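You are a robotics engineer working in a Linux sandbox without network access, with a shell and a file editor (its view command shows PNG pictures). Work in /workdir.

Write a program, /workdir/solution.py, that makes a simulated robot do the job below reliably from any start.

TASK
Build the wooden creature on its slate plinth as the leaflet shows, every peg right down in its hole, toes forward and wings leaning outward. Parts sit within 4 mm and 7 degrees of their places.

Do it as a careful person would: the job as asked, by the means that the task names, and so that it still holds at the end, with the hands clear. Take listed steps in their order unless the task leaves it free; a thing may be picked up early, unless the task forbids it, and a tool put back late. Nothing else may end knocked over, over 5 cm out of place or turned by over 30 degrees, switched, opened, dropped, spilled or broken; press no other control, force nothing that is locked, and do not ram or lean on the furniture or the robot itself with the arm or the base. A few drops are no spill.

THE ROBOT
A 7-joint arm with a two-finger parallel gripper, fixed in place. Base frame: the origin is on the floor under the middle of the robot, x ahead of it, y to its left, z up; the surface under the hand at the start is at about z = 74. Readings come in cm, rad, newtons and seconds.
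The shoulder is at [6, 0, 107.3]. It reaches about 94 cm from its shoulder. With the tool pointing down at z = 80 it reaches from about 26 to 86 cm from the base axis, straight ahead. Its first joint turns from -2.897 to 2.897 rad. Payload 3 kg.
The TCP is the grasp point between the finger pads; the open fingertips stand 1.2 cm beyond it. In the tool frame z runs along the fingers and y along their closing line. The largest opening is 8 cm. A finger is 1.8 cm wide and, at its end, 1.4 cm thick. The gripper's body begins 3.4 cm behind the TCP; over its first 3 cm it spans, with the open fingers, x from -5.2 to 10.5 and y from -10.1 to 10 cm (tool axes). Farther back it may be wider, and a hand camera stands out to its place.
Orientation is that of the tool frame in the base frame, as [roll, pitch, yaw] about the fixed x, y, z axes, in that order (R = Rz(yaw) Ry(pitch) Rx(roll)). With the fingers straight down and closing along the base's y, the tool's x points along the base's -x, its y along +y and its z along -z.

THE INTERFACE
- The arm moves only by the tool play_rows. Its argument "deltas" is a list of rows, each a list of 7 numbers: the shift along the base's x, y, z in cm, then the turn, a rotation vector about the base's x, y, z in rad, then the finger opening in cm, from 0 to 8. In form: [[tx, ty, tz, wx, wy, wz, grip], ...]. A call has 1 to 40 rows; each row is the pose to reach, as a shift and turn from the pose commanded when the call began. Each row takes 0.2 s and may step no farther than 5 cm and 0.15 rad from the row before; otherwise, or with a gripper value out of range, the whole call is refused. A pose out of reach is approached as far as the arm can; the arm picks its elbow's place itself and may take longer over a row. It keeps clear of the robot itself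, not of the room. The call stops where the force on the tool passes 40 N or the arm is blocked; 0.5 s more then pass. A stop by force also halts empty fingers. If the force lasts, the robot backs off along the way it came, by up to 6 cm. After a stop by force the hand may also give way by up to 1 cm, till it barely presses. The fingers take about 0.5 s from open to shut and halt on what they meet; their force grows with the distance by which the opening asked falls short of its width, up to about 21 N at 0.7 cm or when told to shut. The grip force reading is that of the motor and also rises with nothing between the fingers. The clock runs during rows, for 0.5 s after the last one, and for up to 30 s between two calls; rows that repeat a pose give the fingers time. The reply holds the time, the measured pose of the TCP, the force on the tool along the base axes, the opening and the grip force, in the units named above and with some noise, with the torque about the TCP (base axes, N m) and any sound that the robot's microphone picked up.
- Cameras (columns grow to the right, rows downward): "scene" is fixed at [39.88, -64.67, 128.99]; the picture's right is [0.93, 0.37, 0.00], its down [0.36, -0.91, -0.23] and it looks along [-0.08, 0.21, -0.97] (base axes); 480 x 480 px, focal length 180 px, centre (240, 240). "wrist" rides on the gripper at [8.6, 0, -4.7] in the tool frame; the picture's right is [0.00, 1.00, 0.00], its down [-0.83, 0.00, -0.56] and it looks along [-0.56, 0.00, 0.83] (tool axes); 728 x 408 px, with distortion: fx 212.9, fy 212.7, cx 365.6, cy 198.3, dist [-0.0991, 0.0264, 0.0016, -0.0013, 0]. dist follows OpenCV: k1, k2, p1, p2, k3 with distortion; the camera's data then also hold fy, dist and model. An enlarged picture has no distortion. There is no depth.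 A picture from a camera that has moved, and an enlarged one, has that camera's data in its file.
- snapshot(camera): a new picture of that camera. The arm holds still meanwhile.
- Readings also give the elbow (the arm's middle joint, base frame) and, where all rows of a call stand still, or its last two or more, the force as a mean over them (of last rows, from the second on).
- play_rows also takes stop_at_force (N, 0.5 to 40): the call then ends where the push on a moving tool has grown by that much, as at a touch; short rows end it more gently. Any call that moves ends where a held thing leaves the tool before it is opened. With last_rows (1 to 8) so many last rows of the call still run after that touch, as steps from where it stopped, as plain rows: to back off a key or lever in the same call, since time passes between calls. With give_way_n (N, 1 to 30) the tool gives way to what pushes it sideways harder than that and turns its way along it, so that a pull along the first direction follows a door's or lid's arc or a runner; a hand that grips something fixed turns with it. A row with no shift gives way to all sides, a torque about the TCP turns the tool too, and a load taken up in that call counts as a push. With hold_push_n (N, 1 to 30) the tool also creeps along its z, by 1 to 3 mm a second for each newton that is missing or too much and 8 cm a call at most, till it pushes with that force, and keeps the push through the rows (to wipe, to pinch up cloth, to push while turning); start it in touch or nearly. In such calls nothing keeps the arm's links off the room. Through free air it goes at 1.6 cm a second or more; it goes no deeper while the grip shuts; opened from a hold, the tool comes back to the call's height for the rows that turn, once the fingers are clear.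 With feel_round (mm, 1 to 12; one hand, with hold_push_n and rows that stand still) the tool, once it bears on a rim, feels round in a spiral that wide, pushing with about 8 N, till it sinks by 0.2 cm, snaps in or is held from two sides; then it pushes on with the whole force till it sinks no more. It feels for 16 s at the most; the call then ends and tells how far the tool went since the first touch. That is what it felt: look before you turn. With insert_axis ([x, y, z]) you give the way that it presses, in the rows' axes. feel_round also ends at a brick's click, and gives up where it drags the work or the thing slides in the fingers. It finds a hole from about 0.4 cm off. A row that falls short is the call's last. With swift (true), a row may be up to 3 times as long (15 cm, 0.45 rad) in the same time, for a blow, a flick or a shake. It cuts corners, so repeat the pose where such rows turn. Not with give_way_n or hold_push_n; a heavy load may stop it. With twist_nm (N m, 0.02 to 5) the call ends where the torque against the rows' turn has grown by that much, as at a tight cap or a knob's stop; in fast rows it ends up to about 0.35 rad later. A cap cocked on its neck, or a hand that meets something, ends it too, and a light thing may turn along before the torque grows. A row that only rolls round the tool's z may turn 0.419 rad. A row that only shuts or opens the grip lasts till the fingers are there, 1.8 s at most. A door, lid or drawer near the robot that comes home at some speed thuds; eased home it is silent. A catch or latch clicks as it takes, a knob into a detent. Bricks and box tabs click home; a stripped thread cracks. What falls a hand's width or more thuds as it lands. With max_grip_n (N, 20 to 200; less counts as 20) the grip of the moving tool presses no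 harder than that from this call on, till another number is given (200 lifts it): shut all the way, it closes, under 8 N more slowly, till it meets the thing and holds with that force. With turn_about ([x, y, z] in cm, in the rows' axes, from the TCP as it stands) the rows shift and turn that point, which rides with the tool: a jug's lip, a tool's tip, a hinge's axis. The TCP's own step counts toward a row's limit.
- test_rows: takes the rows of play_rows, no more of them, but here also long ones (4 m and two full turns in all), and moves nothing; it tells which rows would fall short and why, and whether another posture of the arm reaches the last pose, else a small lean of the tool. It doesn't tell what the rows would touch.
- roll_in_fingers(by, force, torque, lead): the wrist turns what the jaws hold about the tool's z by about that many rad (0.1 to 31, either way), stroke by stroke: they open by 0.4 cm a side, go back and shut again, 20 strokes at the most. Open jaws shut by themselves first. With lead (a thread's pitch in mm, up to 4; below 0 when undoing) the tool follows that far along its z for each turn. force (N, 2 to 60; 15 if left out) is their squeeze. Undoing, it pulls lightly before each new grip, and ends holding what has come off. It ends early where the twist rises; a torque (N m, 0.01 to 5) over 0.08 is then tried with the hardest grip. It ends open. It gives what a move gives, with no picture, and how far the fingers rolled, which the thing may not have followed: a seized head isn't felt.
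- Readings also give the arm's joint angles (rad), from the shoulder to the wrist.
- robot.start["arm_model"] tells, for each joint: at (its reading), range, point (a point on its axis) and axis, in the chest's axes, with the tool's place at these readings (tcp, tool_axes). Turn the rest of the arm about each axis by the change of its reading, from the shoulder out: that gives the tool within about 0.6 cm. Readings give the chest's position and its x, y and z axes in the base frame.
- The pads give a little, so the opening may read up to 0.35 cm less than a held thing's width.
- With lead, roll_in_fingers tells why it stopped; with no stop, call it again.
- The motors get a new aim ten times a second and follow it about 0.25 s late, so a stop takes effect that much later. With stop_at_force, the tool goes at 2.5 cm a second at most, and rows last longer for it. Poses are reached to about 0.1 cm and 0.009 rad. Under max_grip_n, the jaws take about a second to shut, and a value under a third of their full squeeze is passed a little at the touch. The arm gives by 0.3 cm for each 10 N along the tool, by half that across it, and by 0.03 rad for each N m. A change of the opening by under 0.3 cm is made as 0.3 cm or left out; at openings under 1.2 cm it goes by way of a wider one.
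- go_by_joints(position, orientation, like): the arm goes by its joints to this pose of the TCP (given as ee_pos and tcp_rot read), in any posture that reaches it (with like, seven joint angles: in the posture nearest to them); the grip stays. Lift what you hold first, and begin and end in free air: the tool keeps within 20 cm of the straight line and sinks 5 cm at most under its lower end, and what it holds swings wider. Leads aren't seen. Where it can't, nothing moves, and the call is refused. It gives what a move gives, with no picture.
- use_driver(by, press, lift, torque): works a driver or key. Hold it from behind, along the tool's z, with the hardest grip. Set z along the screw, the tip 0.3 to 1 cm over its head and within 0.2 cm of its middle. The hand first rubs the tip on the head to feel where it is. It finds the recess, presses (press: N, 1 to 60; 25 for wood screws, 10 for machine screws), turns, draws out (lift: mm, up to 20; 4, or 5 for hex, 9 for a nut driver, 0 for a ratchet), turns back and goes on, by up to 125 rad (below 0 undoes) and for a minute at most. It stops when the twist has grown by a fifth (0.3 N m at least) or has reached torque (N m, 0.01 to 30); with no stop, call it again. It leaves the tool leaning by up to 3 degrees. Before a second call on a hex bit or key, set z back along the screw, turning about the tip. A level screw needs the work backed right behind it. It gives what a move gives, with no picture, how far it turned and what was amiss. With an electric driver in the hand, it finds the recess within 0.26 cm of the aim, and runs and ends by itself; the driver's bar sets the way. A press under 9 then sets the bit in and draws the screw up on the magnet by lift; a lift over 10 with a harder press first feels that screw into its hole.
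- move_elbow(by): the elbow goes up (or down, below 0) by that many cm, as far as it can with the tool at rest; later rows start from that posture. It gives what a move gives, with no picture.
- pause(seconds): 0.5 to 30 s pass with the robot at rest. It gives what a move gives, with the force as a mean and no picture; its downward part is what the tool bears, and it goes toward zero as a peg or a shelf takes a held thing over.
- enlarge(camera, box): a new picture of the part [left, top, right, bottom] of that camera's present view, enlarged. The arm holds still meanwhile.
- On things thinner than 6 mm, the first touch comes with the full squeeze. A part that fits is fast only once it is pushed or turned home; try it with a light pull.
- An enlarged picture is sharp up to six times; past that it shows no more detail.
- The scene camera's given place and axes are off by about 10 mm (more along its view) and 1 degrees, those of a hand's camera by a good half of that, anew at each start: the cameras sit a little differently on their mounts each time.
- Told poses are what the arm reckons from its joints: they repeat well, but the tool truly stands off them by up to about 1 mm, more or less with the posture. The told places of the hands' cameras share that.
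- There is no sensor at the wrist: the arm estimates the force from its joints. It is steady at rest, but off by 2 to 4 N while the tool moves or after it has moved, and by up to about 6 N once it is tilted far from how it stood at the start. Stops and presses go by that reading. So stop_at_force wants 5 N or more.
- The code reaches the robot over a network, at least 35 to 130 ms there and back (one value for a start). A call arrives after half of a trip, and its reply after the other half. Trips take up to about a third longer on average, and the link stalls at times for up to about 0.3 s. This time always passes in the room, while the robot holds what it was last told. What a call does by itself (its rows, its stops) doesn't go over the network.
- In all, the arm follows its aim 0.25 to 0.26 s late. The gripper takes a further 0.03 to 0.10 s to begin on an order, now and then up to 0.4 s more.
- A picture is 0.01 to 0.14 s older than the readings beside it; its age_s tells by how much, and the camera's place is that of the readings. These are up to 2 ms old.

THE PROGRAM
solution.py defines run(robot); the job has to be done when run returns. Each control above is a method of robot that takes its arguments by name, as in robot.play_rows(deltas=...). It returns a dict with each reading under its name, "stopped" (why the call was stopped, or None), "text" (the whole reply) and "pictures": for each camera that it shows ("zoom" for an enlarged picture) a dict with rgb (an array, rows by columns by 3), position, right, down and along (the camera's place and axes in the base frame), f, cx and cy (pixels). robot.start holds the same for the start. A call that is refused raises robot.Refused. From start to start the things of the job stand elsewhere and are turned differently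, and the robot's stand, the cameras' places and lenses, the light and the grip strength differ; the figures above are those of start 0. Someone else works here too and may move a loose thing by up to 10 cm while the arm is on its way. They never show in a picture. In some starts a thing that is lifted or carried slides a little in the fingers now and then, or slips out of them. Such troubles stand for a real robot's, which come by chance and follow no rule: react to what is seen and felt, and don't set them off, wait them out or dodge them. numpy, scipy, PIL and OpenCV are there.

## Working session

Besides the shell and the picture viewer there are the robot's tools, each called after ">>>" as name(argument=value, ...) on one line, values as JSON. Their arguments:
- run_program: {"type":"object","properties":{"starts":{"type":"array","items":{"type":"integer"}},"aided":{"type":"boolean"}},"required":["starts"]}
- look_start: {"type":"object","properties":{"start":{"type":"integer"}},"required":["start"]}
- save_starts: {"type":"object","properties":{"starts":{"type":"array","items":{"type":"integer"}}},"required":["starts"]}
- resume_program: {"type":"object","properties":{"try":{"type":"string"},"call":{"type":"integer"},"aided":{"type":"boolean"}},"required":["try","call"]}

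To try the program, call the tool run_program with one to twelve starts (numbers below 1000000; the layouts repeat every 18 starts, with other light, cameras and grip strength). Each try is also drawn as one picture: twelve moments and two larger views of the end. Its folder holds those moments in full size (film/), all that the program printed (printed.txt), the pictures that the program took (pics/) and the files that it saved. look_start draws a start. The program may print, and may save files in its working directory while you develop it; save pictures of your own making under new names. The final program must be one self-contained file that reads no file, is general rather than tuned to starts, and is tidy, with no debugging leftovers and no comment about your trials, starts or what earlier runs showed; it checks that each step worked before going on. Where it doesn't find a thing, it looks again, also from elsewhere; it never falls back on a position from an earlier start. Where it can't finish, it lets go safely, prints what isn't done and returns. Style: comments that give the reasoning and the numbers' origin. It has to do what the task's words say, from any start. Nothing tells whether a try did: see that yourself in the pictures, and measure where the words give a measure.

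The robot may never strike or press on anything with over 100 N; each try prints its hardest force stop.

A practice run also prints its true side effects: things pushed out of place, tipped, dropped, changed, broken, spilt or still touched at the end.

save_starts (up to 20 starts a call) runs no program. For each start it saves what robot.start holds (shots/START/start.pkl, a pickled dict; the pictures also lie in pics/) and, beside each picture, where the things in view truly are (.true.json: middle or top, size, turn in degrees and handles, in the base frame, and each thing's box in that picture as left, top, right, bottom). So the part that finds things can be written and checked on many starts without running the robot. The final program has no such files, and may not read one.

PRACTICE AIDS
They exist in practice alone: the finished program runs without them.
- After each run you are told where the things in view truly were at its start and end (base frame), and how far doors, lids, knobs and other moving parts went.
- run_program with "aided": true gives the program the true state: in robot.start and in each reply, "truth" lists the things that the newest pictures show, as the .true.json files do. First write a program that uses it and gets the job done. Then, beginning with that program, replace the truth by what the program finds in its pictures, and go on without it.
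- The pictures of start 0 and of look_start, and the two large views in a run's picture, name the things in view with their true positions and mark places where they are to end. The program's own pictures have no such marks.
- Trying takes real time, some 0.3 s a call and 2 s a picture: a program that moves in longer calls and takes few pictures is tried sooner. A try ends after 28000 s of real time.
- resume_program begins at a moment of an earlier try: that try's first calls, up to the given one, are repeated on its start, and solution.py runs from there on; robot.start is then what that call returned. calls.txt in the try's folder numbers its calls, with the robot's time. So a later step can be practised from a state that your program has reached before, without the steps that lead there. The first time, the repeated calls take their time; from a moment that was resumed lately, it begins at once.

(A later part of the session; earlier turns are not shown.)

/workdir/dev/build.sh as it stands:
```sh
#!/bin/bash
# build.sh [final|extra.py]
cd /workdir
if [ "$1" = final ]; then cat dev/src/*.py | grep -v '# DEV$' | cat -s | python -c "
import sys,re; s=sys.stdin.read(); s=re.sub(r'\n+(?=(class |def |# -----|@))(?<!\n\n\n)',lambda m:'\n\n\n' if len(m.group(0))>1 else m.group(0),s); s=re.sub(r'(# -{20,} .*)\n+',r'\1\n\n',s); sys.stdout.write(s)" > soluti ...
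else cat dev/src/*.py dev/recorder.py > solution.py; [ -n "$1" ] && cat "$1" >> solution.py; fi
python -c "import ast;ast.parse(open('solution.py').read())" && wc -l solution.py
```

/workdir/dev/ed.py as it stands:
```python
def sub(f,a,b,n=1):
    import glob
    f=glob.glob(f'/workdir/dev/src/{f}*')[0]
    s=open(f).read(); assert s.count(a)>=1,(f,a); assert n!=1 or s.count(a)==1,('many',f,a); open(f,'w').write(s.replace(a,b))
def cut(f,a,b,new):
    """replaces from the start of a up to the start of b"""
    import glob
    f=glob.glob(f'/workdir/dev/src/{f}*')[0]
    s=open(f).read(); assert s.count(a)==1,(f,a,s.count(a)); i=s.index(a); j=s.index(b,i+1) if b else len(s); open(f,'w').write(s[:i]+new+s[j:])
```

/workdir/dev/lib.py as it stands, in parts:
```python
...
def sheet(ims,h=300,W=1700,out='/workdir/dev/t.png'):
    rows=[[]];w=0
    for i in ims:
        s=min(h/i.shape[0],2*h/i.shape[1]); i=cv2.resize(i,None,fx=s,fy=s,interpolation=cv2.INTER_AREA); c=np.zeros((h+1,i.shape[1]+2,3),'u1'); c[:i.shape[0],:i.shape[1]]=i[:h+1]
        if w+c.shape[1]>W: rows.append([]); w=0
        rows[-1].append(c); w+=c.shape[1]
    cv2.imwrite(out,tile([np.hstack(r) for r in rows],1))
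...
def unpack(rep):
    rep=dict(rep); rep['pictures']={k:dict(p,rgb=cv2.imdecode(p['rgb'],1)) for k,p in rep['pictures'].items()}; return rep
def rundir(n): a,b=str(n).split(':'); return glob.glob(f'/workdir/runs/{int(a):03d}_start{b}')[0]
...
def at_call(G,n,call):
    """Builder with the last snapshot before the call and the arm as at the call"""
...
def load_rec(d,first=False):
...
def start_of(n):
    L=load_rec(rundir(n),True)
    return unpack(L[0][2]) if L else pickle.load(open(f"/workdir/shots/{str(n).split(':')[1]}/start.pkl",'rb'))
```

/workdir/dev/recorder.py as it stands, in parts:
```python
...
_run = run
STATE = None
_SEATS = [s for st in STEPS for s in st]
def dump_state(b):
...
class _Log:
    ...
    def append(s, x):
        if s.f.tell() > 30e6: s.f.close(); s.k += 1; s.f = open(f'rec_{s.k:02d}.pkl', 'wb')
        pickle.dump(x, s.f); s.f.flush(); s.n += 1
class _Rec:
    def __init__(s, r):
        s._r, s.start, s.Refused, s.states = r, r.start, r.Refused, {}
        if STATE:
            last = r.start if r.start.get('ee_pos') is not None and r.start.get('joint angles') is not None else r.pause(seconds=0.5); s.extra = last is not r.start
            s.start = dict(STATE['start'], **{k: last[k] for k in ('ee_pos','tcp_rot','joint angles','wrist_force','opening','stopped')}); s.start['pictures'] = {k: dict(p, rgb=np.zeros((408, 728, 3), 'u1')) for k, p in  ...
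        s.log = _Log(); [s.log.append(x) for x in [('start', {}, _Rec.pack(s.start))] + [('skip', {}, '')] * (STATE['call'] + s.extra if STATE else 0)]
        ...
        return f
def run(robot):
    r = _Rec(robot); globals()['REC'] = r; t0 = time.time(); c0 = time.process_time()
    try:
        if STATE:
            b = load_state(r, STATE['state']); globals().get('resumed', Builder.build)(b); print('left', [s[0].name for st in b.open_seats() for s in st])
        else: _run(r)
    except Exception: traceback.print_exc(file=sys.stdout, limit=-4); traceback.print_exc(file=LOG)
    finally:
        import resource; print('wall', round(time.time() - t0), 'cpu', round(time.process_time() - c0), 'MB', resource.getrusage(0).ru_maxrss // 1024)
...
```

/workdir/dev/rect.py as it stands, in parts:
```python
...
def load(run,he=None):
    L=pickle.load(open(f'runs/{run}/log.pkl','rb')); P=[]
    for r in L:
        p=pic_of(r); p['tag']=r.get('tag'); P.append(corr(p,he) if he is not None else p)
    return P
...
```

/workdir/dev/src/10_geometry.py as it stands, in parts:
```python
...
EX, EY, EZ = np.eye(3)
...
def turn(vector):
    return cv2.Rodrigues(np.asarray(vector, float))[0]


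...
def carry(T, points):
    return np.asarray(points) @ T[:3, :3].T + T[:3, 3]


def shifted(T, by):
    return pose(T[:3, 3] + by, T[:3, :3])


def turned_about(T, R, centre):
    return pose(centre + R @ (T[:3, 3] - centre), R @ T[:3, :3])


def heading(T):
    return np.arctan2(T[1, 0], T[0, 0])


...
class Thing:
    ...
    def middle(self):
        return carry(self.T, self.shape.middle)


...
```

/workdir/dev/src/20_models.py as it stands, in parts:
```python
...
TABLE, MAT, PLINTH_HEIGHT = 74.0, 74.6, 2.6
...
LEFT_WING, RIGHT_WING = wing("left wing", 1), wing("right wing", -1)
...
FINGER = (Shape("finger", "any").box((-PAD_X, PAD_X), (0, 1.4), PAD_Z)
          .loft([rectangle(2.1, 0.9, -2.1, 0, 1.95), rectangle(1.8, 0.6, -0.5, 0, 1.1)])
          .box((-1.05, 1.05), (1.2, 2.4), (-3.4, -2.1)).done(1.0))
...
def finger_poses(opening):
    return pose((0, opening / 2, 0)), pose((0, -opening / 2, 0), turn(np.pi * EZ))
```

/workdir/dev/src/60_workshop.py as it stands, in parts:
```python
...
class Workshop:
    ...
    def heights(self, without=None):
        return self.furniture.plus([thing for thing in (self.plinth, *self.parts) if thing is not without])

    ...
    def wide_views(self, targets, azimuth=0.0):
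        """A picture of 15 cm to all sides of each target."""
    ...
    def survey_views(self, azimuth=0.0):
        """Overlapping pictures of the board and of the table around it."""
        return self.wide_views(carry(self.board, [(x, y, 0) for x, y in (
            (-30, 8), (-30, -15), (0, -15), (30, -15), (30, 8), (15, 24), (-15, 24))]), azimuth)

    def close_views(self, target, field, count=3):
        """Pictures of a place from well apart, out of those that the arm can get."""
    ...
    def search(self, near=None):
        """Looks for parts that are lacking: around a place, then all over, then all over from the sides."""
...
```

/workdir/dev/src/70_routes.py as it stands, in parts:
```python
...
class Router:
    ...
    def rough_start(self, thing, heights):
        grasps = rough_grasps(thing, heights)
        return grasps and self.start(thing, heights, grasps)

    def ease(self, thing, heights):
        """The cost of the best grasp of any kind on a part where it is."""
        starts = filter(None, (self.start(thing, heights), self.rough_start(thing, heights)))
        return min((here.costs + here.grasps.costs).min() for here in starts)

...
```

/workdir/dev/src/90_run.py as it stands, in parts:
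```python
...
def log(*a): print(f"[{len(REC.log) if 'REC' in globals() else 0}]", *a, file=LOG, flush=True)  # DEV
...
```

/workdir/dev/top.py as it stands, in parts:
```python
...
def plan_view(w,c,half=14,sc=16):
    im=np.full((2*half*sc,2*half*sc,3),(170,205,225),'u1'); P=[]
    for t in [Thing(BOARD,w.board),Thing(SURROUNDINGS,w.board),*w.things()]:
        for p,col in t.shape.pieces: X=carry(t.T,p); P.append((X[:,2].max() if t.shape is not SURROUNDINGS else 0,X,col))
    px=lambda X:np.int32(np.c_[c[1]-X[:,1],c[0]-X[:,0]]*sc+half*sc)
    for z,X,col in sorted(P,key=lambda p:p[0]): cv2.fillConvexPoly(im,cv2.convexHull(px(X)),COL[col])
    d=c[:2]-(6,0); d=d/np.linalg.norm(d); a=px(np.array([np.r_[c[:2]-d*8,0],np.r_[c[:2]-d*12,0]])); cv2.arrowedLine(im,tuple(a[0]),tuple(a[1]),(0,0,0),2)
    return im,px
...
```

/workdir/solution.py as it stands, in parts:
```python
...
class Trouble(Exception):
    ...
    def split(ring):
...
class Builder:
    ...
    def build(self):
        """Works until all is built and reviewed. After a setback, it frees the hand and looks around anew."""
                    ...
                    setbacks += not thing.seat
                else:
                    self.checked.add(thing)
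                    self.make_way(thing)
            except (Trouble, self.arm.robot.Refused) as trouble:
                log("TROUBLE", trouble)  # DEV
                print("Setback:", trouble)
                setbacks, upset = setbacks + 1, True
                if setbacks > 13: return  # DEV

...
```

View /workdir/dev/t.png

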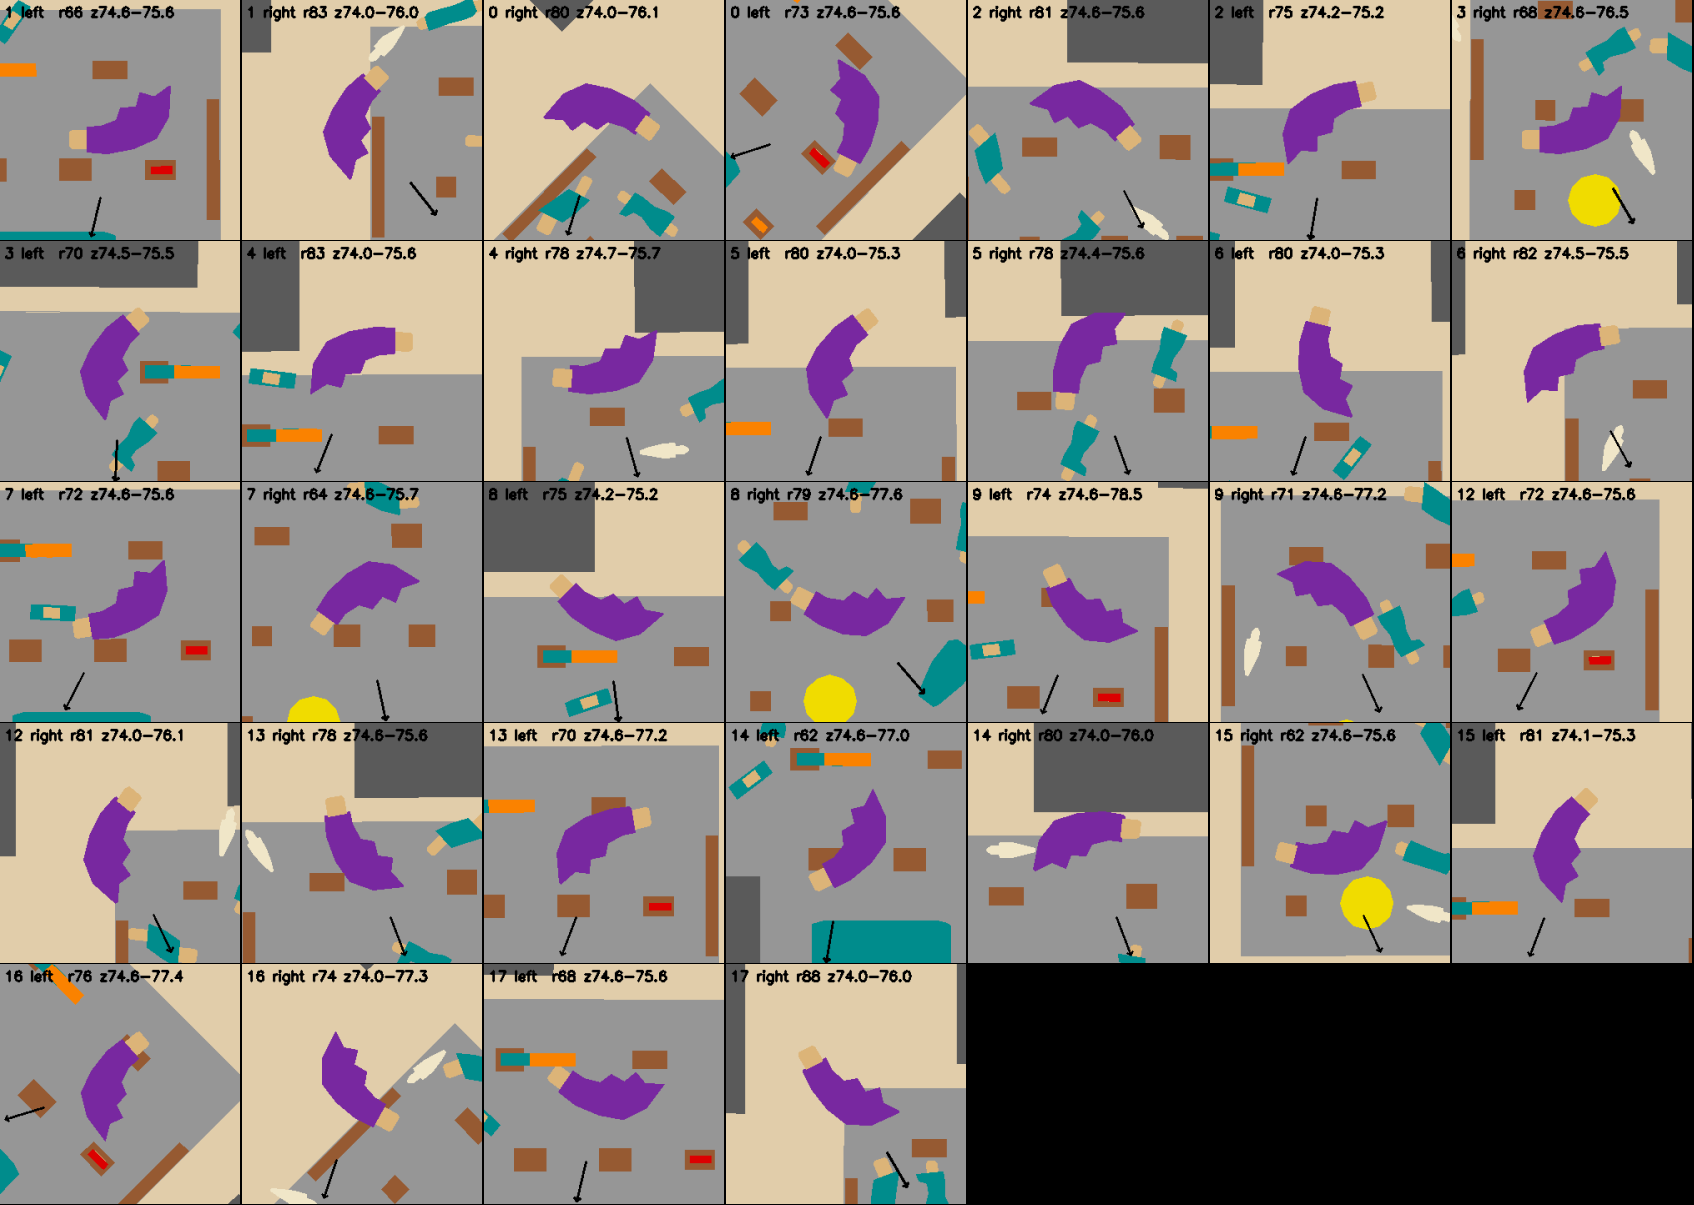

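```bash
cd /workdir/dev; sed -n 274,284p ../runs/033_start37/log.txt | cut -c1-200; cat > v10.py <<'E'
from top import *
import time
b=at_call(G,'33:37',683); w=b.shop; R=b.router; K=w.arm.kinematics
t=[t for t in w.parts if t.shape is RIGHT_WING][0]; H=w.heights(without=t); print(t.middle, w.board[:3,3],heading(w.board)); print(carry(t.T,t.shape.corners)[:,2].min())
T0=t.T; peg=carry(T0,(0,0,0)); print(peg); ims=[]
for a in (0,-.1,-.2,-.3,-.45):
  for d in ((0,0),(0,1),(0,2),(-2,1)):
    t0=time.time(); t.T=shifted(turned_about(T0,turn(a*EZ),peg),(*d,0)); e=R.ease(t,H); print(a,d,round(e,2),round(time.time()-t0,1))
    im,px=plan_view(w,carry(T0,t.shape.middle),10,12); cv2.putText(im,'e%.1f'%e,(5,20),0,.55,(0,0,0),2); ims.append(im)
    st=R.rough_start(t,H)
    if st and np.isfinite(st.costs).any():
        k=(st.costs+st.grasps.costs).argmin()
        for F in finger_poses(st.grasps.widths[k]): cv2.polylines(im,[cv2.convexHull(px(carry(st.tools[k]@F,FINGER.pieces[0][0])))],True,(0,0,255))
sheet(ims,h=210)
E
OMP_NUM_THREADS=1 python v10.py
```

```text
[683] SEAT left wing 3 0.88 ([-0.03, 0.04, 0.06], [-0.014, 0.0, 0.007])
[686]     elbow [0.22 0.22 0.  ] [0.04 0.  ] 
[693]     elbow [ 0.3   0.13 -0.01] [0.05 0.  ] 
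[694] inspect right wing 3 [('right wing', 0.87)]
[694]   moved by ([0.07, 0.08, 0.04], [0.018, -0.015, 0.001]) [71.78 50.96 75.04]
[694] SHOVE right wing [76.3 45.9 76.2] [73.1 51.5 76.2] 0
[699]     elbow [-0.3  -0.13  0.01] [0.06 0.  ] 
[703]   shoved ([-0.03, 0.01, -0.05], [0.003, 0.0, 0.006]) [-0.8 -2.1 -2.6] None
[707]     elbow [0.22 0.22 0.  ] [0.02 0.  ] 
[714]     elbow [ 0.3   0.12 -0.01] [0.08 0.  ] 
[717] inspect right wing 3 [('right wing', 0.89)]
[71.748 50.96  75.057] [58.55  12.024 74.608] 1.572168878767065
73.98000023236885
[75.416 50.016 75.103]
0 (0, 0) 5.73 3.9
0 (0, 1) inf 0.8
0 (0, 2) 3.44 0.9
0 (-2, 1) 4.19 0.7
-0.1 (0, 0) 6.04 0.7
-0.1 (0, 1) inf 0.8
-0.1 (0, 2) 2.62 1.0
-0.1 (-2, 1) 4.61 0.8
-0.2 (0, 0) inf 0.7
-0.2 (0, 1) 2.66 0.9
-0.2 (0, 2) 3.01 1.0
-0.2 (-2, 1) 2.46 0.9
-0.3 (0, 0) 4.48 0.8
-0.3 (0, 1) 3.03 1.0
-0.3 (0, 2) 3.08 1.0
-0.3 (-2, 1) 2.5 0.9
-0.45 (0, 0) 3.11 0.9
-0.45 (0, 1) 3.19 1.0
-0.45 (0, 2) 3.25 1.1
-0.45 (-2, 1) 3.05 0.9
```

View /workdir/dev/t.png

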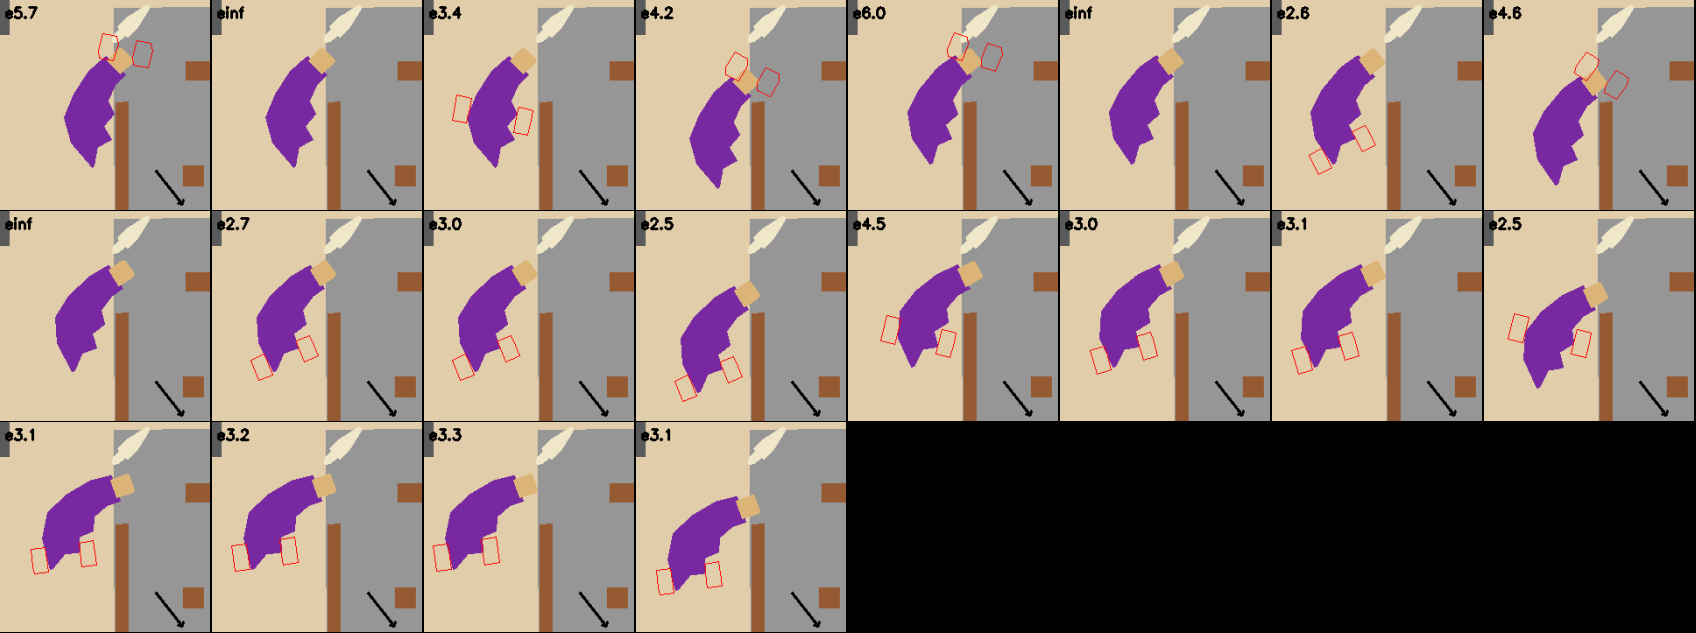

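```bash
cd /workdir/dev; cat > resume.py <<'E'
# resume.py RUN:START:CALL... [extra.py]: builds a solution.py that goes on from the last snapshot at or before each CALL (picked by the robot's time)
from lib import *
import base64,zlib,os
sts=[]; extra=''
for a in sys.argv[1:]:
    if a.endswith('.py'): extra+=open(a).read(); continue
    n,c=a.rsplit(':',1); d=rundir(n); S=pickle.load(open(d+'/states.pkl','rb')); call=max(k for k in S if k<=int(c))
    t=next(float(l.split()[1]) for l in open(d+'/calls.txt') if l.split()[0]==str(call))
    start=dict(start_of(n)); start['pictures']={k:dict(p,rgb=None) for k,p in start['pictures'].items()}
    sts.append(dict(call=call,t=t,state=S[call],start=start,name=n)); print('resume at call',call,'of',d,'t',t)
open('/tmp/extra.py','w').write(f"\nSTATES = pickle.loads(zlib.decompress(base64.b64decode({base64.b64encode(zlib.compress(pickle.dumps(sts)))!r})))\n"+extra)
os.system('/workdir/dev/build.sh /tmp/extra.py')
E
python - <<'E'
s=open('recorder.py').read()
s=s.replace("STATE = None\n","STATE = None; STATES = []\n")
s=s.replace("def run(robot):\n    r = _Rec","def run(robot):\n    global STATE\n    if STATES:\n        robot.start = robot.pause(seconds=0.5); STATE = min(STATES, key=lambda s: abs(s['t'] + 2 - robot.start['t'])); print('resumed', STATE['name'], STATE['call'], round(robot.start['t'] - STATE['t'], 1))\n    r = _Rec")
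s=s.replace("""last = r.start if r.start.get('ee_pos') is not None and r.start.get('joint angles') is not None else r.pause(seconds=0.5); s.extra = last is not r.start""","last = r.start; s.extra = 1")
open('recorder.py','w').write(s)
E
PYTHONPATH=. python - <<'E'
from ed import *
sub('90',"if setbacks > 13: return  # DEV","if setbacks > globals().get('LIMIT', 13): return  # DEV")
E
echo "LIMIT = 1" > x_lim1.py
grep -n "TROUBLE\|inspect right\|MOVE right\|forgets\|searched" ../runs/033_start52/log.txt | cut -c1-170 | head -40;  awk -F'[][]' '$2>1030 && $2<1480' ../runs/033_start53/log.txt | grep -v elbow | cut -c1-190
```

```text
4:[53] searched, lacking []
124:[335] TROUBLE the arm was stopped on its way (stopped in row 4: the held thing left the tool; the commanded pose is now the measured one)
136:[365]   forgets body [ 23.  -56.3  77.1]
137:[365] searched, lacking []
273:[700] TROUBLE the arm was stopped on its way (stopped in row 17: the held thing left the tool; the commanded pose is now the measured one)
282:[723]   forgets left wing [ 63.1 -35.3  77.6]
283:[723] searched, lacking []
305:[774] inspect right wing 3 [('right wing', 0.97)]
307:[774] MOVE right wing 13.4 p-1 w6.1 g2.4 t46/45 c0.9/0.6 holder
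311:[785] TROUBLE the fingers did not close on the right wing as they should
322:[811]   forgets right wing [ 76.  -23.2  75.6]
325:[834]   forgets horn [ 77.7 -29.7  75.3]
326:[834] searched, lacking []
329:[846] inspect right wing 3 [('right wing', 0.11)]
330:[846] TROUBLE the right wing is not where it was
345:[893]   forgets horn [ 77.8 -29.8  75.3]
346:[893] searched, lacking []
349:[905] inspect right wing 3 [('right wing', 0.13)]
350:[905] TROUBLE the right wing is not where it was
365:[952]   forgets horn [ 77.8 -29.8  75.3]
366:[952] searched, lacking []
369:[962] inspect right wing 3 [('right wing', 0.13)]
370:[962] TROUBLE the right wing is not where it was
387:[1011]   forgets horn [ 77.8 -29.8  75.3]
388:[1011] searched, lacking []
390:[1023] inspect right wing 3 [('right wing', 0.12)]
391:[1023] TROUBLE the right wing is not where it was
409:[1076] searched, lacking []
411:[1088] inspect right wing 3 [('right wing', 0.12)]
412:[1088] TROUBLE the right wing is not where it was
430:[1138]   forgets horn [24.4 -9.  75.7]
431:[1138] searched, lacking []
433:[1148] inspect right wing 3 [('right wing', 0.12)]
434:[1148] TROUBLE the right wing is not where it was
451:[1198] searched, lacking []
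453:[1210] inspect right wing 3 [('right wing', 0.13)]
454:[1210] TROUBLE the right wing is not where it was
471:[1262]   forgets horn [24.4 -9.5 75. ]
472:[1262] searched, lacking []
475:[1274] inspect right wing 3 [('right wing', 0.12)]
[1031] review left wing 0.88 ([-0.01, 0.0, -0.02], [0.001, -0.001, -0.0])
[1031] review neck 0.88 ([0.02, -0.03, -0.03], [-0.0, -0.006, 0.001])
[1031] review tail 0.87 ([-0.07, -0.04, -0.01], [0.004, 0.004, -0.006])
[1031] review orange crest 0.81 ([-0.03, -0.02, -0.03], [0.009, 0.004, 0.003])
[1031] review red crest 0.72 ([-0.04, -0.01, 0.0], [0.009, 0.007, -0.003])
[1037]   forgets right wing [63.2 10.1 77.6]
[1037] searched, lacking []
[1046] inspect right wing 3 [('right wing', 0.97)]
[1046]   moved by ([-0.01, 0.02, -0.03], [0.002, 0.001, -0.002]) [66.68  9.5  76.87]
[1046] MOVE right wing 10.1 p-1 w4.3 g1.0 t12/13 c0.3/0.3 table
[1048]     by way out
[1051]     by joints
[1052]     bend 0
[1054]   before grasp 0.98 ([-0.01, -0.03, 0.02], [-0.004, 0.002, -0.0])
[1060]   at grasp ([-0.03, -0.1, 0.04], [-0.002, -0.002, -0.001]) [ 0.3 -0.6 -0.4]
[1061]   shut 4.17 4.32 [ 0.6 -0.3 -1.5]
[1063]   in hand 0.91 ([0.06, -0.01, -0.02], [0.01, -0.003, -0.001]) 4.17
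[1066]   in hand 0.94 ([0.01, -0.02, -0.02], [0.007, 0.0, 0.009]) 4.17
[1067]   laid ([-0.02, -0.09, -0.05], [-0.003, 0.0, -0.0]) [-0.8 -1.5  0.2] stopped in row 12: the force o
[1068]   opened 5.88 [-0.7 -1.5 -0.1]
[1082] inspect right wing 3 [('right wing', 0.98)]
[1082]   moved by ([0.05, -0.08, -0.05], [0.002, -0.004, -0.007]) [75.77 -5.36 77.01]
[1082] MOVE right wing 7.3 p3 w4.2 g1.7 t53/53 c2.2/0.9 body
[1086]   before grasp 0.99 ([-0.0, -0.01, -0.0], [0.001, -0.0, 0.003])
[1092]   at grasp ([-0.04, -0.04, -0.08], [-0.005, 0.002, -0.002]) [-1.9  2.3 -0.6]
[1093]   shut 4.13 4.23 [-2.3  1.5  0.3]
[1095]   in hand 0.94 ([0.19, -0.04, 0.05], [-0.049, 0.015, 0.067]) 4.13
[1096]     by way out
[1099]     by joints
[1100]     bend 0
[1102]   in hand 0.95 ([-0.02, 0.05, -0.0], [0.004, 0.006, 0.004]) 4.13
[1102]   bearer 0.83 ([-0.08, 0.02, -0.02], [0.001, 0.001, 0.004])
[1106]   over hole ([-0.02, -0.02, 2.1], [0.002, -0.003, -0.002]) [-2.1 -1.7  0. ]
[1107]   down ([-0.01, -0.0, 1.62], [0.002, -0.003, 0.006]) [-1.3 -1.5  1.8] stopped in row 5: the held thi
[1107] TROUBLE the right wing slipped out of the fingers
[1115]   slid [(0.53, [-0.05, 0.01], 0.002), (0.53, [-0.05, 0.01], 0.002), (0.19, [-0.13, 0.72], 0.096), (0.11, [0.17, 1.67], -0.153), (0.15, [2.66, 2.76], -0.015)]
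[1115] FOLLOW plinth 0.07
[1115]   slid [(0.81, [-0.03, 0.03], -0.001), (0.81, [-0.03, 0.03], -0.001), (0.34, [3.27, 0.07], 0.001), (0.3, [-4.82, 0.05], 0.002), (0.35, [5.63, 0.07], 0.001)]
[1115] FOLLOW board 0.14
[1119]     by way out
[1122]     by joints
[1123]     bend 0
[1128] review left wing 0.85 ([0.01, 0.0, -0.04], [0.001, 0.021, -0.0])
[1128] review neck 0.69 ([0.05, -0.01, -0.02], [0.002, -0.004, 0.001])
[1128] review tail 0.62 ([-0.07, -0.05, -0.01], [0.001, 0.002, -0.008])
[1128] review orange crest 0.17 ([-0.05, -0.05, 0.05], [0.001, 0.005, -0.002])
[1137] SEAT orange crest 3 0.18 ([-0.01, -0.08, 0.03], [0.003, -0.014, 0.004])
[1137] review red crest 0.09 ([-0.1, -0.06, -0.05], [-0.002, 0.003, 0.006])
[1146] SEAT red crest 3 0.03 ([0.01, 0.17, 0.12], [0.027, -0.008, 0.005])
[1152]   forgets red crest [58.3  6.3 87.6]
[1152]   forgets orange crest [58.5  4.2 87. ]
[1227] searched, lacking ['red crest', 'orange crest']
[1298] searched, lacking ['red crest', 'orange crest']
[1371] searched, lacking ['red crest', 'orange crest']
[1371] TROUBLE the red crest is not to be found
[1377]   slid [(0.63, [-0.04, -0.04], 0.001), (0.62, [-0.04, -0.04], 0.001), (0.17, [2.67, 2.78], -0.009), (0.26, [-2.12, -0.11], 0.019), (0.15, [0.3, 2.84], -0.034)]
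[1377] FOLLOW plinth 0.06
[1377]   slid [(0.84, [0.0, -0.05], -0.001), (0.84, [0.0, -0.05], -0.001), (0.31, [-4.67, -0.03], -0.002), (0.34, [5.78, -0.05], -0.002), (0.33, [-5.75, -0.03], -0.002)]
[1377] FOLLOW board 0.14
[1392] review left wing 0.81 ([0.03, -0.01, -0.05], [-0.001, 0.023, -0.001])
[1392] review neck 0.67 ([0.04, 0.03, 0.0], [0.008, 0.001, -0.007])
[1392] review tail 0.56 ([0.0, -0.03, -0.01], [0.004, -0.006, -0.006])
[1470] searched, lacking ['red crest', 'orange crest']
```

```bash
cd /workdir/dev; cat > x_look.py <<'E'
def resumed(b):
    w = b.shop
    if STATE['name'] == '33:53':
        w.close_views(np.array([58., 5.5, 88.]), 11)
        w.close_views(np.array([57.3, 5.5, 90.]), 7.5)
        [w.wide_views([np.array([60., 5, MAT])], a) for a in (1.4, -1.4)]
    else:
        t = next(t for t in w.parts if t.shape is RIGHT_WING)
        w.close_views(t.middle, 7.5)
        [w.wide_views([np.r_[t.middle[:2], MAT]], a) for a in (1.4, -1.4)]
        w.survey_views(0)
E
python resume.py 33:52:833 33:53:1226 x_look.py
```

```text
2522 solution.py
resume at call 833 of /workdir/runs/033_start52 t 1067.4
resume at call 1226 of /workdir/runs/033_start53 t 1661.3
```

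>>> resume_program(try="033_start52", call=833)

```text
start 52: the program ran to its end; ended at 1111 s after 41 calls; force stops 0; side effects: none; picture: runs/035_start52/film.png
truly, at the start (base frame, cm): slim front leg middle [44.9, -58.6, 75.3], turned 120.0 degrees; slim front leg middle [69.0, -45.1, 75.3], turned -110.0 degrees; big hind leg middle [54.0, -49.4, 78.0], turned -125.0 degrees; big hind leg middle [41.8, -50.5, 78.0], turned 45.0 degrees; creature body middle [22.9, -56.3, 77.1], turned -135.0 degrees; creature neck middle [77.7, -35.0, 75.8], turned 21.0 degrees; plumed tail middle [39.7, -66.4, 79.7], turned -135.0 degrees; red crest middle [21.1, -70.8, 77.1], turned -135.0 degrees; orange crest middle [14.5, -64.7, 76.6], turned -135.0 degrees; left wing middle [28.6, -73.0, 76.0], turned -139.0 degrees; right wing middle [76.0, -23.2, 75.6], turned -29.0 degrees; yellow ruff middle [55.5, -23.7, 75.9], turned -135.0 degrees; creature head middle [37.3, -13.5, 75.7], turned 22.0 degrees; cream horn middle [64.5, -16.4, 75.3], turned 161.0 degrees; cream horn middle [77.6, -29.7, 75.3], turned 37.0 degrees
truly, at the end (base frame, cm): slim front leg middle [41.1, -39.5, 79.4], turned -135.0 degrees; slim front leg middle [43.2, -41.6, 79.4], turned -135.0 degrees; big hind leg middle [35.7, -44.8, 79.4], turned -135.0 degrees; creature body middle [39.2, -43.5, 84.3], turned -135.0 degrees; creature neck middle [42.8, -40.0, 88.5], turned -135.0 degrees; plumed tail middle [33.8, -48.9, 90.0], turned -135.0 degrees; red crest middle [38.7, -44.0, 87.5], turned -135.0 degrees; left wing middle [36.7, -42.0, 89.8], turned -135.0 degrees; right wing middle [75.6, -27.0, 75.6], turned 74.0 degrees; yellow ruff middle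 [55.5, -23.7, 75.9], turned -135.0 degrees; creature head middle [37.3, -13.5, 75.7], turned 22.0 degrees; cream horn middle [64.5, -16.4, 75.3], turned 161.0 degrees; cream horn middle [77.8, -29.8, 75.3], turned 38.0 degrees; slate plinth middle [39.2, -43.5, 75.9], turned -135.0 degrees; model parts board middle [44.5, -48.8, 75.2], turned -135.0 degrees
resumed 33:52 833 1.1
left ['right wing', 'ruff', 'head', 'horn', 'horn']
wall 28 cpu 1 MB 197
```

>>> resume_program(try="033_start53", call=1226)

```text
start 53: the program ran to its end; ended at 1688 s after 33 calls; force stops 0; side effects: none; picture: runs/036_start53/film.png
truly, at the start (base frame, cm): slim front leg middle [75.1, 0.4, 75.3], turned 85.0 degrees; slim front leg middle [70.3, 36.1, 75.3], turned -86.0 degrees; big hind leg middle [69.3, -2.9, 78.0], turned 49.0 degrees; big hind leg middle [71.5, 10.2, 78.0], turned -10.0 degrees; creature body middle [56.0, -13.5, 77.1], turned -90.0 degrees; creature neck middle [70.4, 40.9, 75.8], turned -69.0 degrees; plumed tail middle [75.0, -8.8, 79.7], turned -90.0 degrees; red crest middle [65.0, -25.1, 77.1], turned -90.0 degrees; orange crest middle [56.0, -25.5, 76.6], turned -90.0 degrees; left wing middle [72.6, -15.4, 74.9], turned -34.0 degrees; right wing middle [81.4, 44.9, 75.2], turned -61.0 degrees; yellow ruff middle [56.0, 32.5, 75.9], turned -90.0 degrees; creature head middle [38.7, 32.5, 75.7], turned -122.0 degrees; cream horn middle [49.3, 21.3, 74.7], turned -78.0 degrees
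truly, at the end (base frame, cm): slim front leg middle [57.0, 11.2, 79.4], turned -90.0 degrees; big hind leg middle [60.0, 3.6, 79.4], turned -89.0 degrees; big hind leg middle [57.0, 3.6, 79.4], turned -90.0 degrees; creature body middle [58.5, 7.0, 84.3], turned -90.0 degrees; creature neck middle [58.5, 12.0, 88.5], turned -90.0 degrees; plumed tail middle [58.5, -0.7, 90.0], turned -90.0 degrees; red crest middle [58.5, 6.2, 87.5], turned -90.0 degrees; left wing middle [55.7, 6.3, 89.8], turned -90.0 degrees; right wing middle [57.3, 5.5, 90.1], turned -166.0 degrees; yellow ruff middle [56.0, 32.5, 75.9], turned -90.0 degrees; creature head middle [38.7, 32.5, 75.7], turned -122.0 degrees; cream horn middle [49.3, 21.3, 74.7], turned -78.0 degrees; cream horn middle [77.7, 28.1, 75.3], turned -96.0 degrees; slate plinth middle [58.5, 7.0, 75.9], turned -90.0 degrees; model parts board middle [66.0, 7.0, 75.2], turned -90.0 degrees; creature leaflet middle [93.5, 12.0, 87.3], turned -90.0 degrees
resumed 33:53 1226 1.1
left ['red crest', 'orange crest', 'right wing', 'ruff', 'head', 'horn', 'horn']
wall 17 cpu 1 MB 198
```

```bash
ls /workdir/runs | tail -3
```

```text
033_start53
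035_start52
036_start53
```

```bash
cd /workdir/dev; cat > v11.py <<'E'
from top import *
ims=[]
for n in ('35:52','36:53'):
    L=load_rec(rundir(n)); P=[unpack(r)['pictures']['zoom'] for m,kw,r in L if m=='enlarge']
    ims+=[p['rgb'][...,::-1].copy() for p in P[:(4 if n=='35:52' else 8)]]
sheet(ims,h=235)
E
python v11.py
```

```text
(no output)
```

View /workdir/dev/t.png

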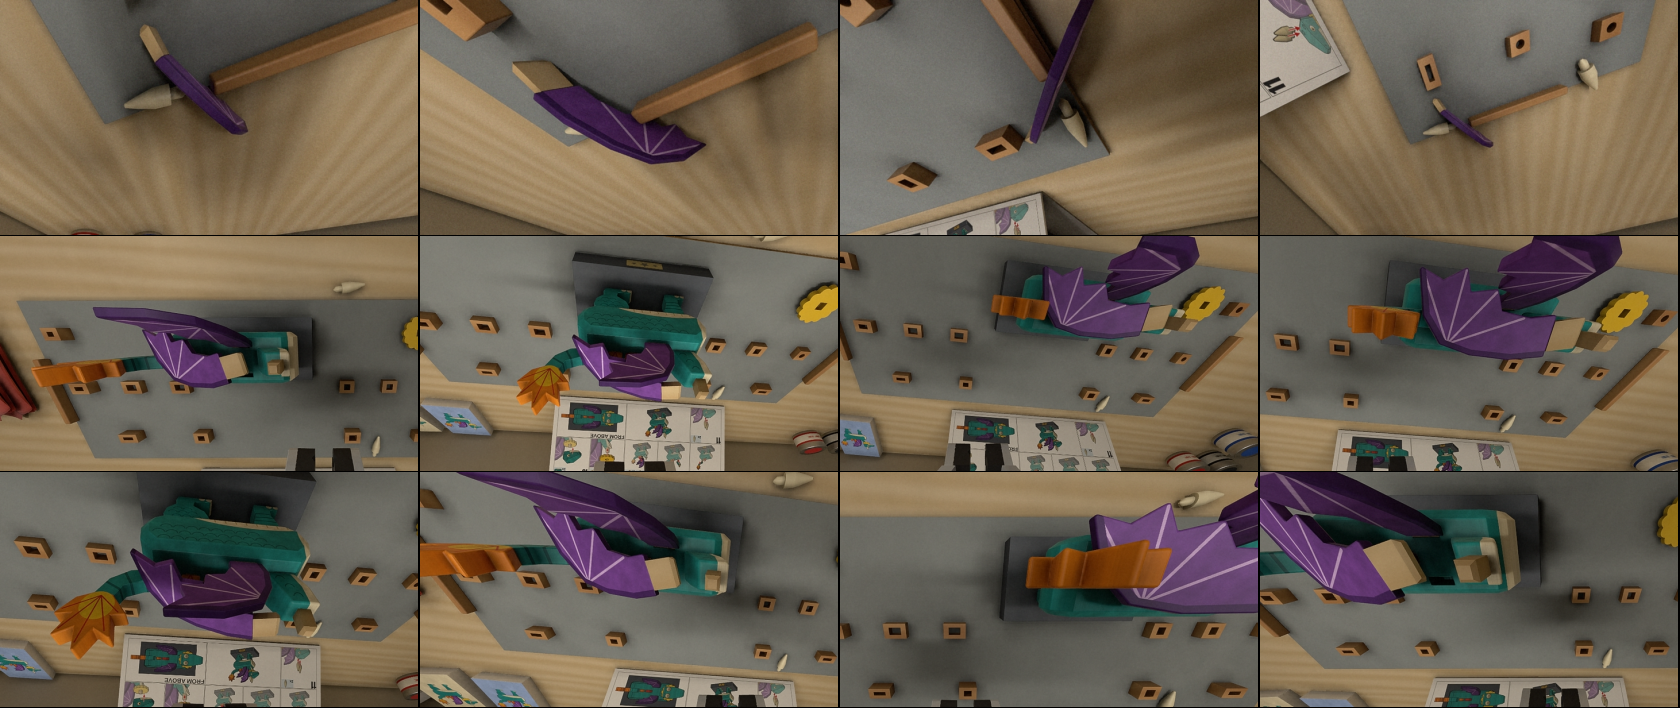

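```bash
cd /workdir; for d in runs/020_start23 runs/032_start19 runs/033_start53; do echo == $d; grep -B14 -m1 "front leg slipped" $d/log.txt | grep -v elbow | cut -c1-230; done; grep -h "TROUBLE" runs/02[01]*/log.txt runs/03[23]*/log.txt | sed 's/^\[[0-9]*\] //; s/row [0-9]*/row/' | cut -c1-110 | sort | uniq -c | sort -rn
```

```text
== runs/020_start23
[67]   moved by ([0.02, -0.01, -0.02], [0.002, -0.001, -0.022]) [70.22 26.8  75.38]
[67] MOVE front leg 8.6 p0 w2.4 g0.8 t23/68 c0.5/1.9 holder
[73]   before grasp 0.87 ([0.02, 0.02, 0.0], [0.0, 0.003, -0.001])
[79]   at grasp ([0.01, 0.05, 0.03], [0.002, -0.001, -0.001]) [ 0.3 -0.9 -0.2]
[80]   shut 2.28 2.37 [ 0.4 -1.  -0.4]
[82]   in hand 0.74 ([-0.01, 0.02, -0.0], [-0.003, 0.006, 0.007]) 2.28
[88]   in hand 0.62 ([0.07, -0.02, 0.05], [0.003, -0.023, -0.005]) 2.28
[88]   slid? 0.84 ([0.17, -0.06, 0.02], [0.004, 0.124, -0.01])
[88]   bearer 0.64 ([-0.04, -0.03, -0.0], [0.0, 0.0, 0.0])
[89]   over hole ([-0.02, -0.03, 1.5], [-0.003, 0.002, 0.001]) [ 0.2 -0.6 -0.2]
[90]   down ([-0.01, -0.12, 0.9], [-0.001, 0.001, 0.001]) [-0.3 -0.4  1.2] stopped in row 11: the force o
[91]   felt ([0.15, -0.1, -0.5], [0.003, -0.003, -0.018]) [-0.4 -0.4  1.2] stopped in row 2: it sank and bears again, or is held from two sides; the commanded pose is now the measured one
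[91] TROUBLE the front leg slipped out of the fingers
== runs/032_start19
[90]   in hand 0.69 ([-0.01, 0.02, -0.01], [-0.001, 0.006, 0.001]) 2.31
[90]   slid? 0.92 ([0.01, 0.02, 0.1], [0.003, 0.063, -0.001]) TAKEN
[90]   bearer 0.66 ([-0.01, -0.01, 0.0], [-0.0, 0.0, 0.001])
[91]   over hole ([-0.02, -0.02, 1.52], [0.002, 0.001, 0.003]) [-3.5  1.3 -0.1]
[92]   down ([-0.07, -0.1, 1.17], [0.002, 0.0, 0.004]) [-4.1  1.6  0.7] stopped in row 10: the force o
[93]   felt ([-0.06, -0.2, 0.59], [0.002, 0.008, 0.001]) [-4.3  0.9  8.2] 
[94]   in hand 0.23 ([0.04, -0.0, 0.04], [-0.005, -0.02, -0.0]) 2.28
[94]   slid? 0.91 ([0.12, -0.04, -0.6], [-0.001, 0.013, -0.007]) TAKEN
[94]   seen ([-0.07, -0.02, 1.21], [0.015, 0.007, 0.008])
[97]   in hand 0.91 ([-0.02, 0.04, -0.03], [-0.0, 0.003, 0.005]) 2.28
[97]   bearer: hidden
[98]   over hole ([-0.01, -0.02, 1.49], [-0.005, 0.0, 0.005]) [-4.   1.2  0.7]
[99]   down ([-0.02, -0.08, 1.19], [-0.005, 0.0, 0.005]) [-4.5  0.9  1.8] stopped in row 9: the force on
[100]   felt ([0.46, 0.12, -0.22], [0.009, -0.008, 0.003]) [-4.5  0.7  1.7] stopped in row 2: it sank and bears again, or is held from two sides; the commanded pose is now the measured one
[100] TROUBLE the front leg slipped out of the fingers
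== runs/033_start53
[205]   slid? 0.9 ([0.01, 0.01, 0.11], [0.005, 0.068, -0.001]) TAKEN
[205]   bearer 0.73 ([-0.0, -0.01, 0.0], [0.0, -0.0, 0.001])
[210]   over hole ([0.03, 0.09, 1.49], [-0.005, 0.002, 0.003]) [-1.7 -2.   1.7]
[211]   down ([-0.05, 0.07, 1.21], [-0.001, 0.002, 0.002]) [-1.8 -2.5  1.3] stopped in row 10: the force o
[212]   felt ([-0.06, -0.08, 0.85], [-0.005, 0.004, -0.004]) [-2.7 -2.4  7.9] 
[213]   in hand 0.34 ([-0.02, -0.0, -0.06], [-0.002, -0.007, -0.002]) 2.26
[213]   slid? 0.91 ([0.16, -0.04, -0.35], [-0.005, 0.022, -0.005]) TAKEN
[213]   seen ([-0.07, 0.18, 1.23], [0.017, -0.002, -0.0])
[216]   in hand 0.85 ([0.01, 0.02, 0.01], [-0.002, 0.002, 0.004]) 2.26
[216]   slid? 0.86 ([0.01, 0.02, -0.02], [0.002, 0.002, 0.005]) 
[216]   bearer: hidden
[217]   over hole ([0.0, 0.01, 1.51], [-0.001, 0.002, 0.002]) [-0.5 -0.9 -0.7]
[218]   down ([0.0, -0.04, 1.22], [-0.001, 0.002, 0.002]) [-1.2 -1.4  1.8] stopped in row 7: the force on
[219]   felt ([-0.5, 0.02, -0.5], [0.012, 0.012, 0.005]) [ 0.  -1.9  1.9] stopped in row 2: it sank and bears again, or is held from two sides; the commanded pose is now the measured one
[219] TROUBLE the front leg slipped out of the fingers
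     21 TROUBLE there is no way to take the horn to its seat
     14 TROUBLE there is no way to take the right wing to its seat
     12 TROUBLE the arm was stopped on its way (stopped in row: the held thing left the tool; the commanded pose is no
     11 TROUBLE the right wing is not where it was
     10 TROUBLE the left wing is not where it was
     10 TROUBLE the arm finds no way
      9 TROUBLE there is no way to take the front leg to its seat
      8 TROUBLE there is no way to take the orange crest to its seat
      8 TROUBLE the red crest is not to be found
      8 TROUBLE the horn is not where it was
      8 TROUBLE the front leg is not where it was
      6 TROUBLE the arm was stopped on its way up (stopped in row: the held thing left the tool; the commanded pose is
      5 TROUBLE the arm did not get there (no way on)
      3 TROUBLE the front leg slipped out of the fingers
      3 TROUBLE the front leg is no longer where it was
      2 TROUBLE the fingers met something on their way to the horn
      2 TROUBLE the fingers did not close on the right wing as they should
      2 TROUBLE the arm can't change its posture
      1 TROUBLE the tail did not come up freely
      1 TROUBLE the right wing slipped out of the fingers
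      1 TROUBLE the left wing slipped out of the fingers
      1 TROUBLE the left wing does not go into its hole
      1 TROUBLE the horn is no longer where it was
      1 TROUBLE the hind leg is not where it was
      1 TROUBLE the head is no longer where it was
      1 TROUBLE the front leg did not come up freely
      1 TROUBLE the fingers met something on their way to the left wing
      1 TROUBLE the fingers did not close on the left wing as they should
      1 TROUBLE the fingers did not close on the front leg as they should
      1 TROUBLE the body is not where it was
      1 TROUBLE the arm was stopped on its way (None)
      1 TROUBLE the arm finds no way there
      1 TROUBLE row steps farther than a row can; nothing moved
```

```bash
cd /workdir; cat > dev/ins.py <<'E'
# first touch height of every insertion, by part / grasp / tilt
import glob,re,ast,sys,collections
rows=[]
for f in sorted(glob.glob('/workdir/runs/*/log.txt')):
    n=f.split('/')[-2]
    if int(n[:3])<int(sys.argv[1]): continue
    cur=None
    for l in open(f):
        m=re.search(r'\[(\d+)\] MOVE (.*?) ([\d.]+) (p-?\d) w([\d.]+) g\S+ t(\d+)/(\d+) \S+ (\w+)',l)
        if m: cur=dict(n=n[:3]+':'+n[9:]+':'+m[1],name=m[2],p=m[4],t=int(m[7]),to=m[8],downs=[],felt=0,tr=''); rows.append(cur)
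        elif cur and '  down ' in l: cur['downs'].append(ast.literal_eval(re.search(r'\((\[.*?\])',l)[1])[2])
        elif cur and '  felt ' in l: cur['felt']+=1
        elif cur and 'TROUBLE' in l: cur['tr']=l.split('TROUBLE')[1].strip()[:50]; cur=None
        elif 'opened' in l: cur=None
rows=[r for r in rows if r['downs']]
C=collections.defaultdict(list)
for r in rows: C[r['name'].replace('left ','').replace('right ',''),r['p'],r['to']].append(r)
for k in sorted(C): print(k,len(C[k]),'ok tilts',sorted(collections.Counter(r['t']//10*10 for r in C[k] if not r['felt']).items()),[(r['n'],r['t'],r['downs'],r['tr']) for r in C[k] if r['felt']])
E
python dev/ins.py 18
```

```text
('body', 'p0', 'plinth') 28 ok tilts [(0, 28)] []
('front leg', 'p-1', 'holder') 2 ok tilts [(40, 2)] []
('front leg', 'p0', 'holder') 24 ok tilts [(40, 1), (60, 14), (70, 1)] [('020:23:67', 68, [0.9], 'the front leg slipped out of the fingers'), ('020:23:143', 68, [1.02], ''), ('020:25:193', 60, [1.05], ''), ('021:11:145', 60, [1.02], ''), ('021:16:65', 60, [1.1], ''), ('032:19:68', 60, [1.17, 1.19], 'the front leg slipped out of the fingers'), ('033:41:66', 60, [1.05], ''), ('033:53:189', 60, [1.21, 1.22], 'the front leg slipped out of the fingers')]
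('front leg', 'p0', 'plinth') 48 ok tilts [(0, 9), (30, 7), (40, 19), (50, 6), (60, 6)] [('021:24:65', 60, [0.18], '')]
('front leg', 'p1', 'plinth') 14 ok tilts [(0, 12)] [('018:0:99', 0, [1.02], ''), ('021:16:100', 0, [1.06], '')]
('front leg', 'p2', 'holder') 1 ok tilts [(70, 1)] []
('front leg', 'p3', 'plinth') 1 ok tilts [(60, 1)] []
('head', 'p0', 'neck') 17 ok tilts [(0, 10), (10, 2), (20, 2), (30, 2), (40, 1)] []
('head', 'p2', 'neck') 1 ok tilts [(10, 1)] []
('hind leg', 'p-1', 'holder') 1 ok tilts [] [('032:19:433', 62, [1.21], '')]
('hind leg', 'p0', 'plinth') 24 ok tilts [(10, 18), (20, 2)] [('020:24:279', 13, [1.07], ''), ('021:17:292', 15, [0.99], ''), ('033:41:308', 15, [1.04], ''), ('033:53:420', 15, [0.5], '')]
('hind leg', 'p2', 'plinth') 27 ok tilts [(0, 25), (10, 1)] [('033:44:310', 15, [0.98], '')]
('hind leg', 'p3', 'plinth') 4 ok tilts [(0, 4)] []
('hind leg', 'p4', 'plinth') 1 ok tilts [] [('032:34:324', 0, [0.98], '')]
('horn', 'p0', 'head') 32 ok tilts [(60, 2), (70, 20), (80, 7), (90, 2)] [('032:35:1102', 37, [0.29], '')]
('neck', 'p0', 'body') 24 ok tilts [(0, 1), (30, 1), (40, 6), (50, 9), (60, 7)] []
('neck', 'p3', 'body') 1 ok tilts [(50, 1)] []
('orange crest', 'p0', 'body') 26 ok tilts [(0, 26)] []
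('red crest', 'p0', 'body') 27 ok tilts [(0, 26)] [('020:26:360', 0, [0.2], '')]
('ruff', 'p0', 'neck') 17 ok tilts [(0, 17)] []
('ruff', 'p1', 'neck') 1 ok tilts [(0, 1)] []
('tail', 'p0', 'body') 16 ok tilts [(10, 15)] [('031:6:76', 15, [0.29], '')]
('tail', 'p0', 'holder') 4 ok tilts [(10, 1)] [('031:16:120', 15, [0.71], ''), ('031:3:110', 15, [0.22], ''), ('031:6:115', 15, [2.07, 2.01, 1.84], '')]
('tail', 'p3', 'body') 14 ok tilts [(0, 14)] []
('wing', 'p-1', 'holder') 9 ok tilts [(30, 3), (40, 2), (60, 2)] [('032:42:519', 50, [1.63], ''), ('033:44:637', 42, [0.9], '')]
('wing', 'p0', 'body') 14 ok tilts [(10, 3), (20, 7), (30, 2), (40, 1)] [('021:11:660', 27, [1.84], '')]
('wing', 'p1', 'body') 12 ok tilts [(10, 3), (20, 6), (40, 2)] [('020:27:763', 22, [2.1, 2.0, 1.86], 'the left wing does not go into its hole')]
('wing', 'p3', 'body') 17 ok tilts [(40, 2), (50, 11), (60, 1)] [('018:3:793', 52, [1.78, 0.03], ''), ('032:35:853', 52, [1.72, 0.01], ''), ('033:44:767', 45, [1.79, 0.02], '')]
('wing', 'p3', 'holder') 19 ok tilts [(30, 8), (40, 1), (50, 1), (60, 4), (70, 2)] [('018:0:611', 38, [1.6], ''), ('018:4:654', 45, [1.77, 1.64, 0.01], ''), ('032:28:575', 31, [1.61], '')]
```

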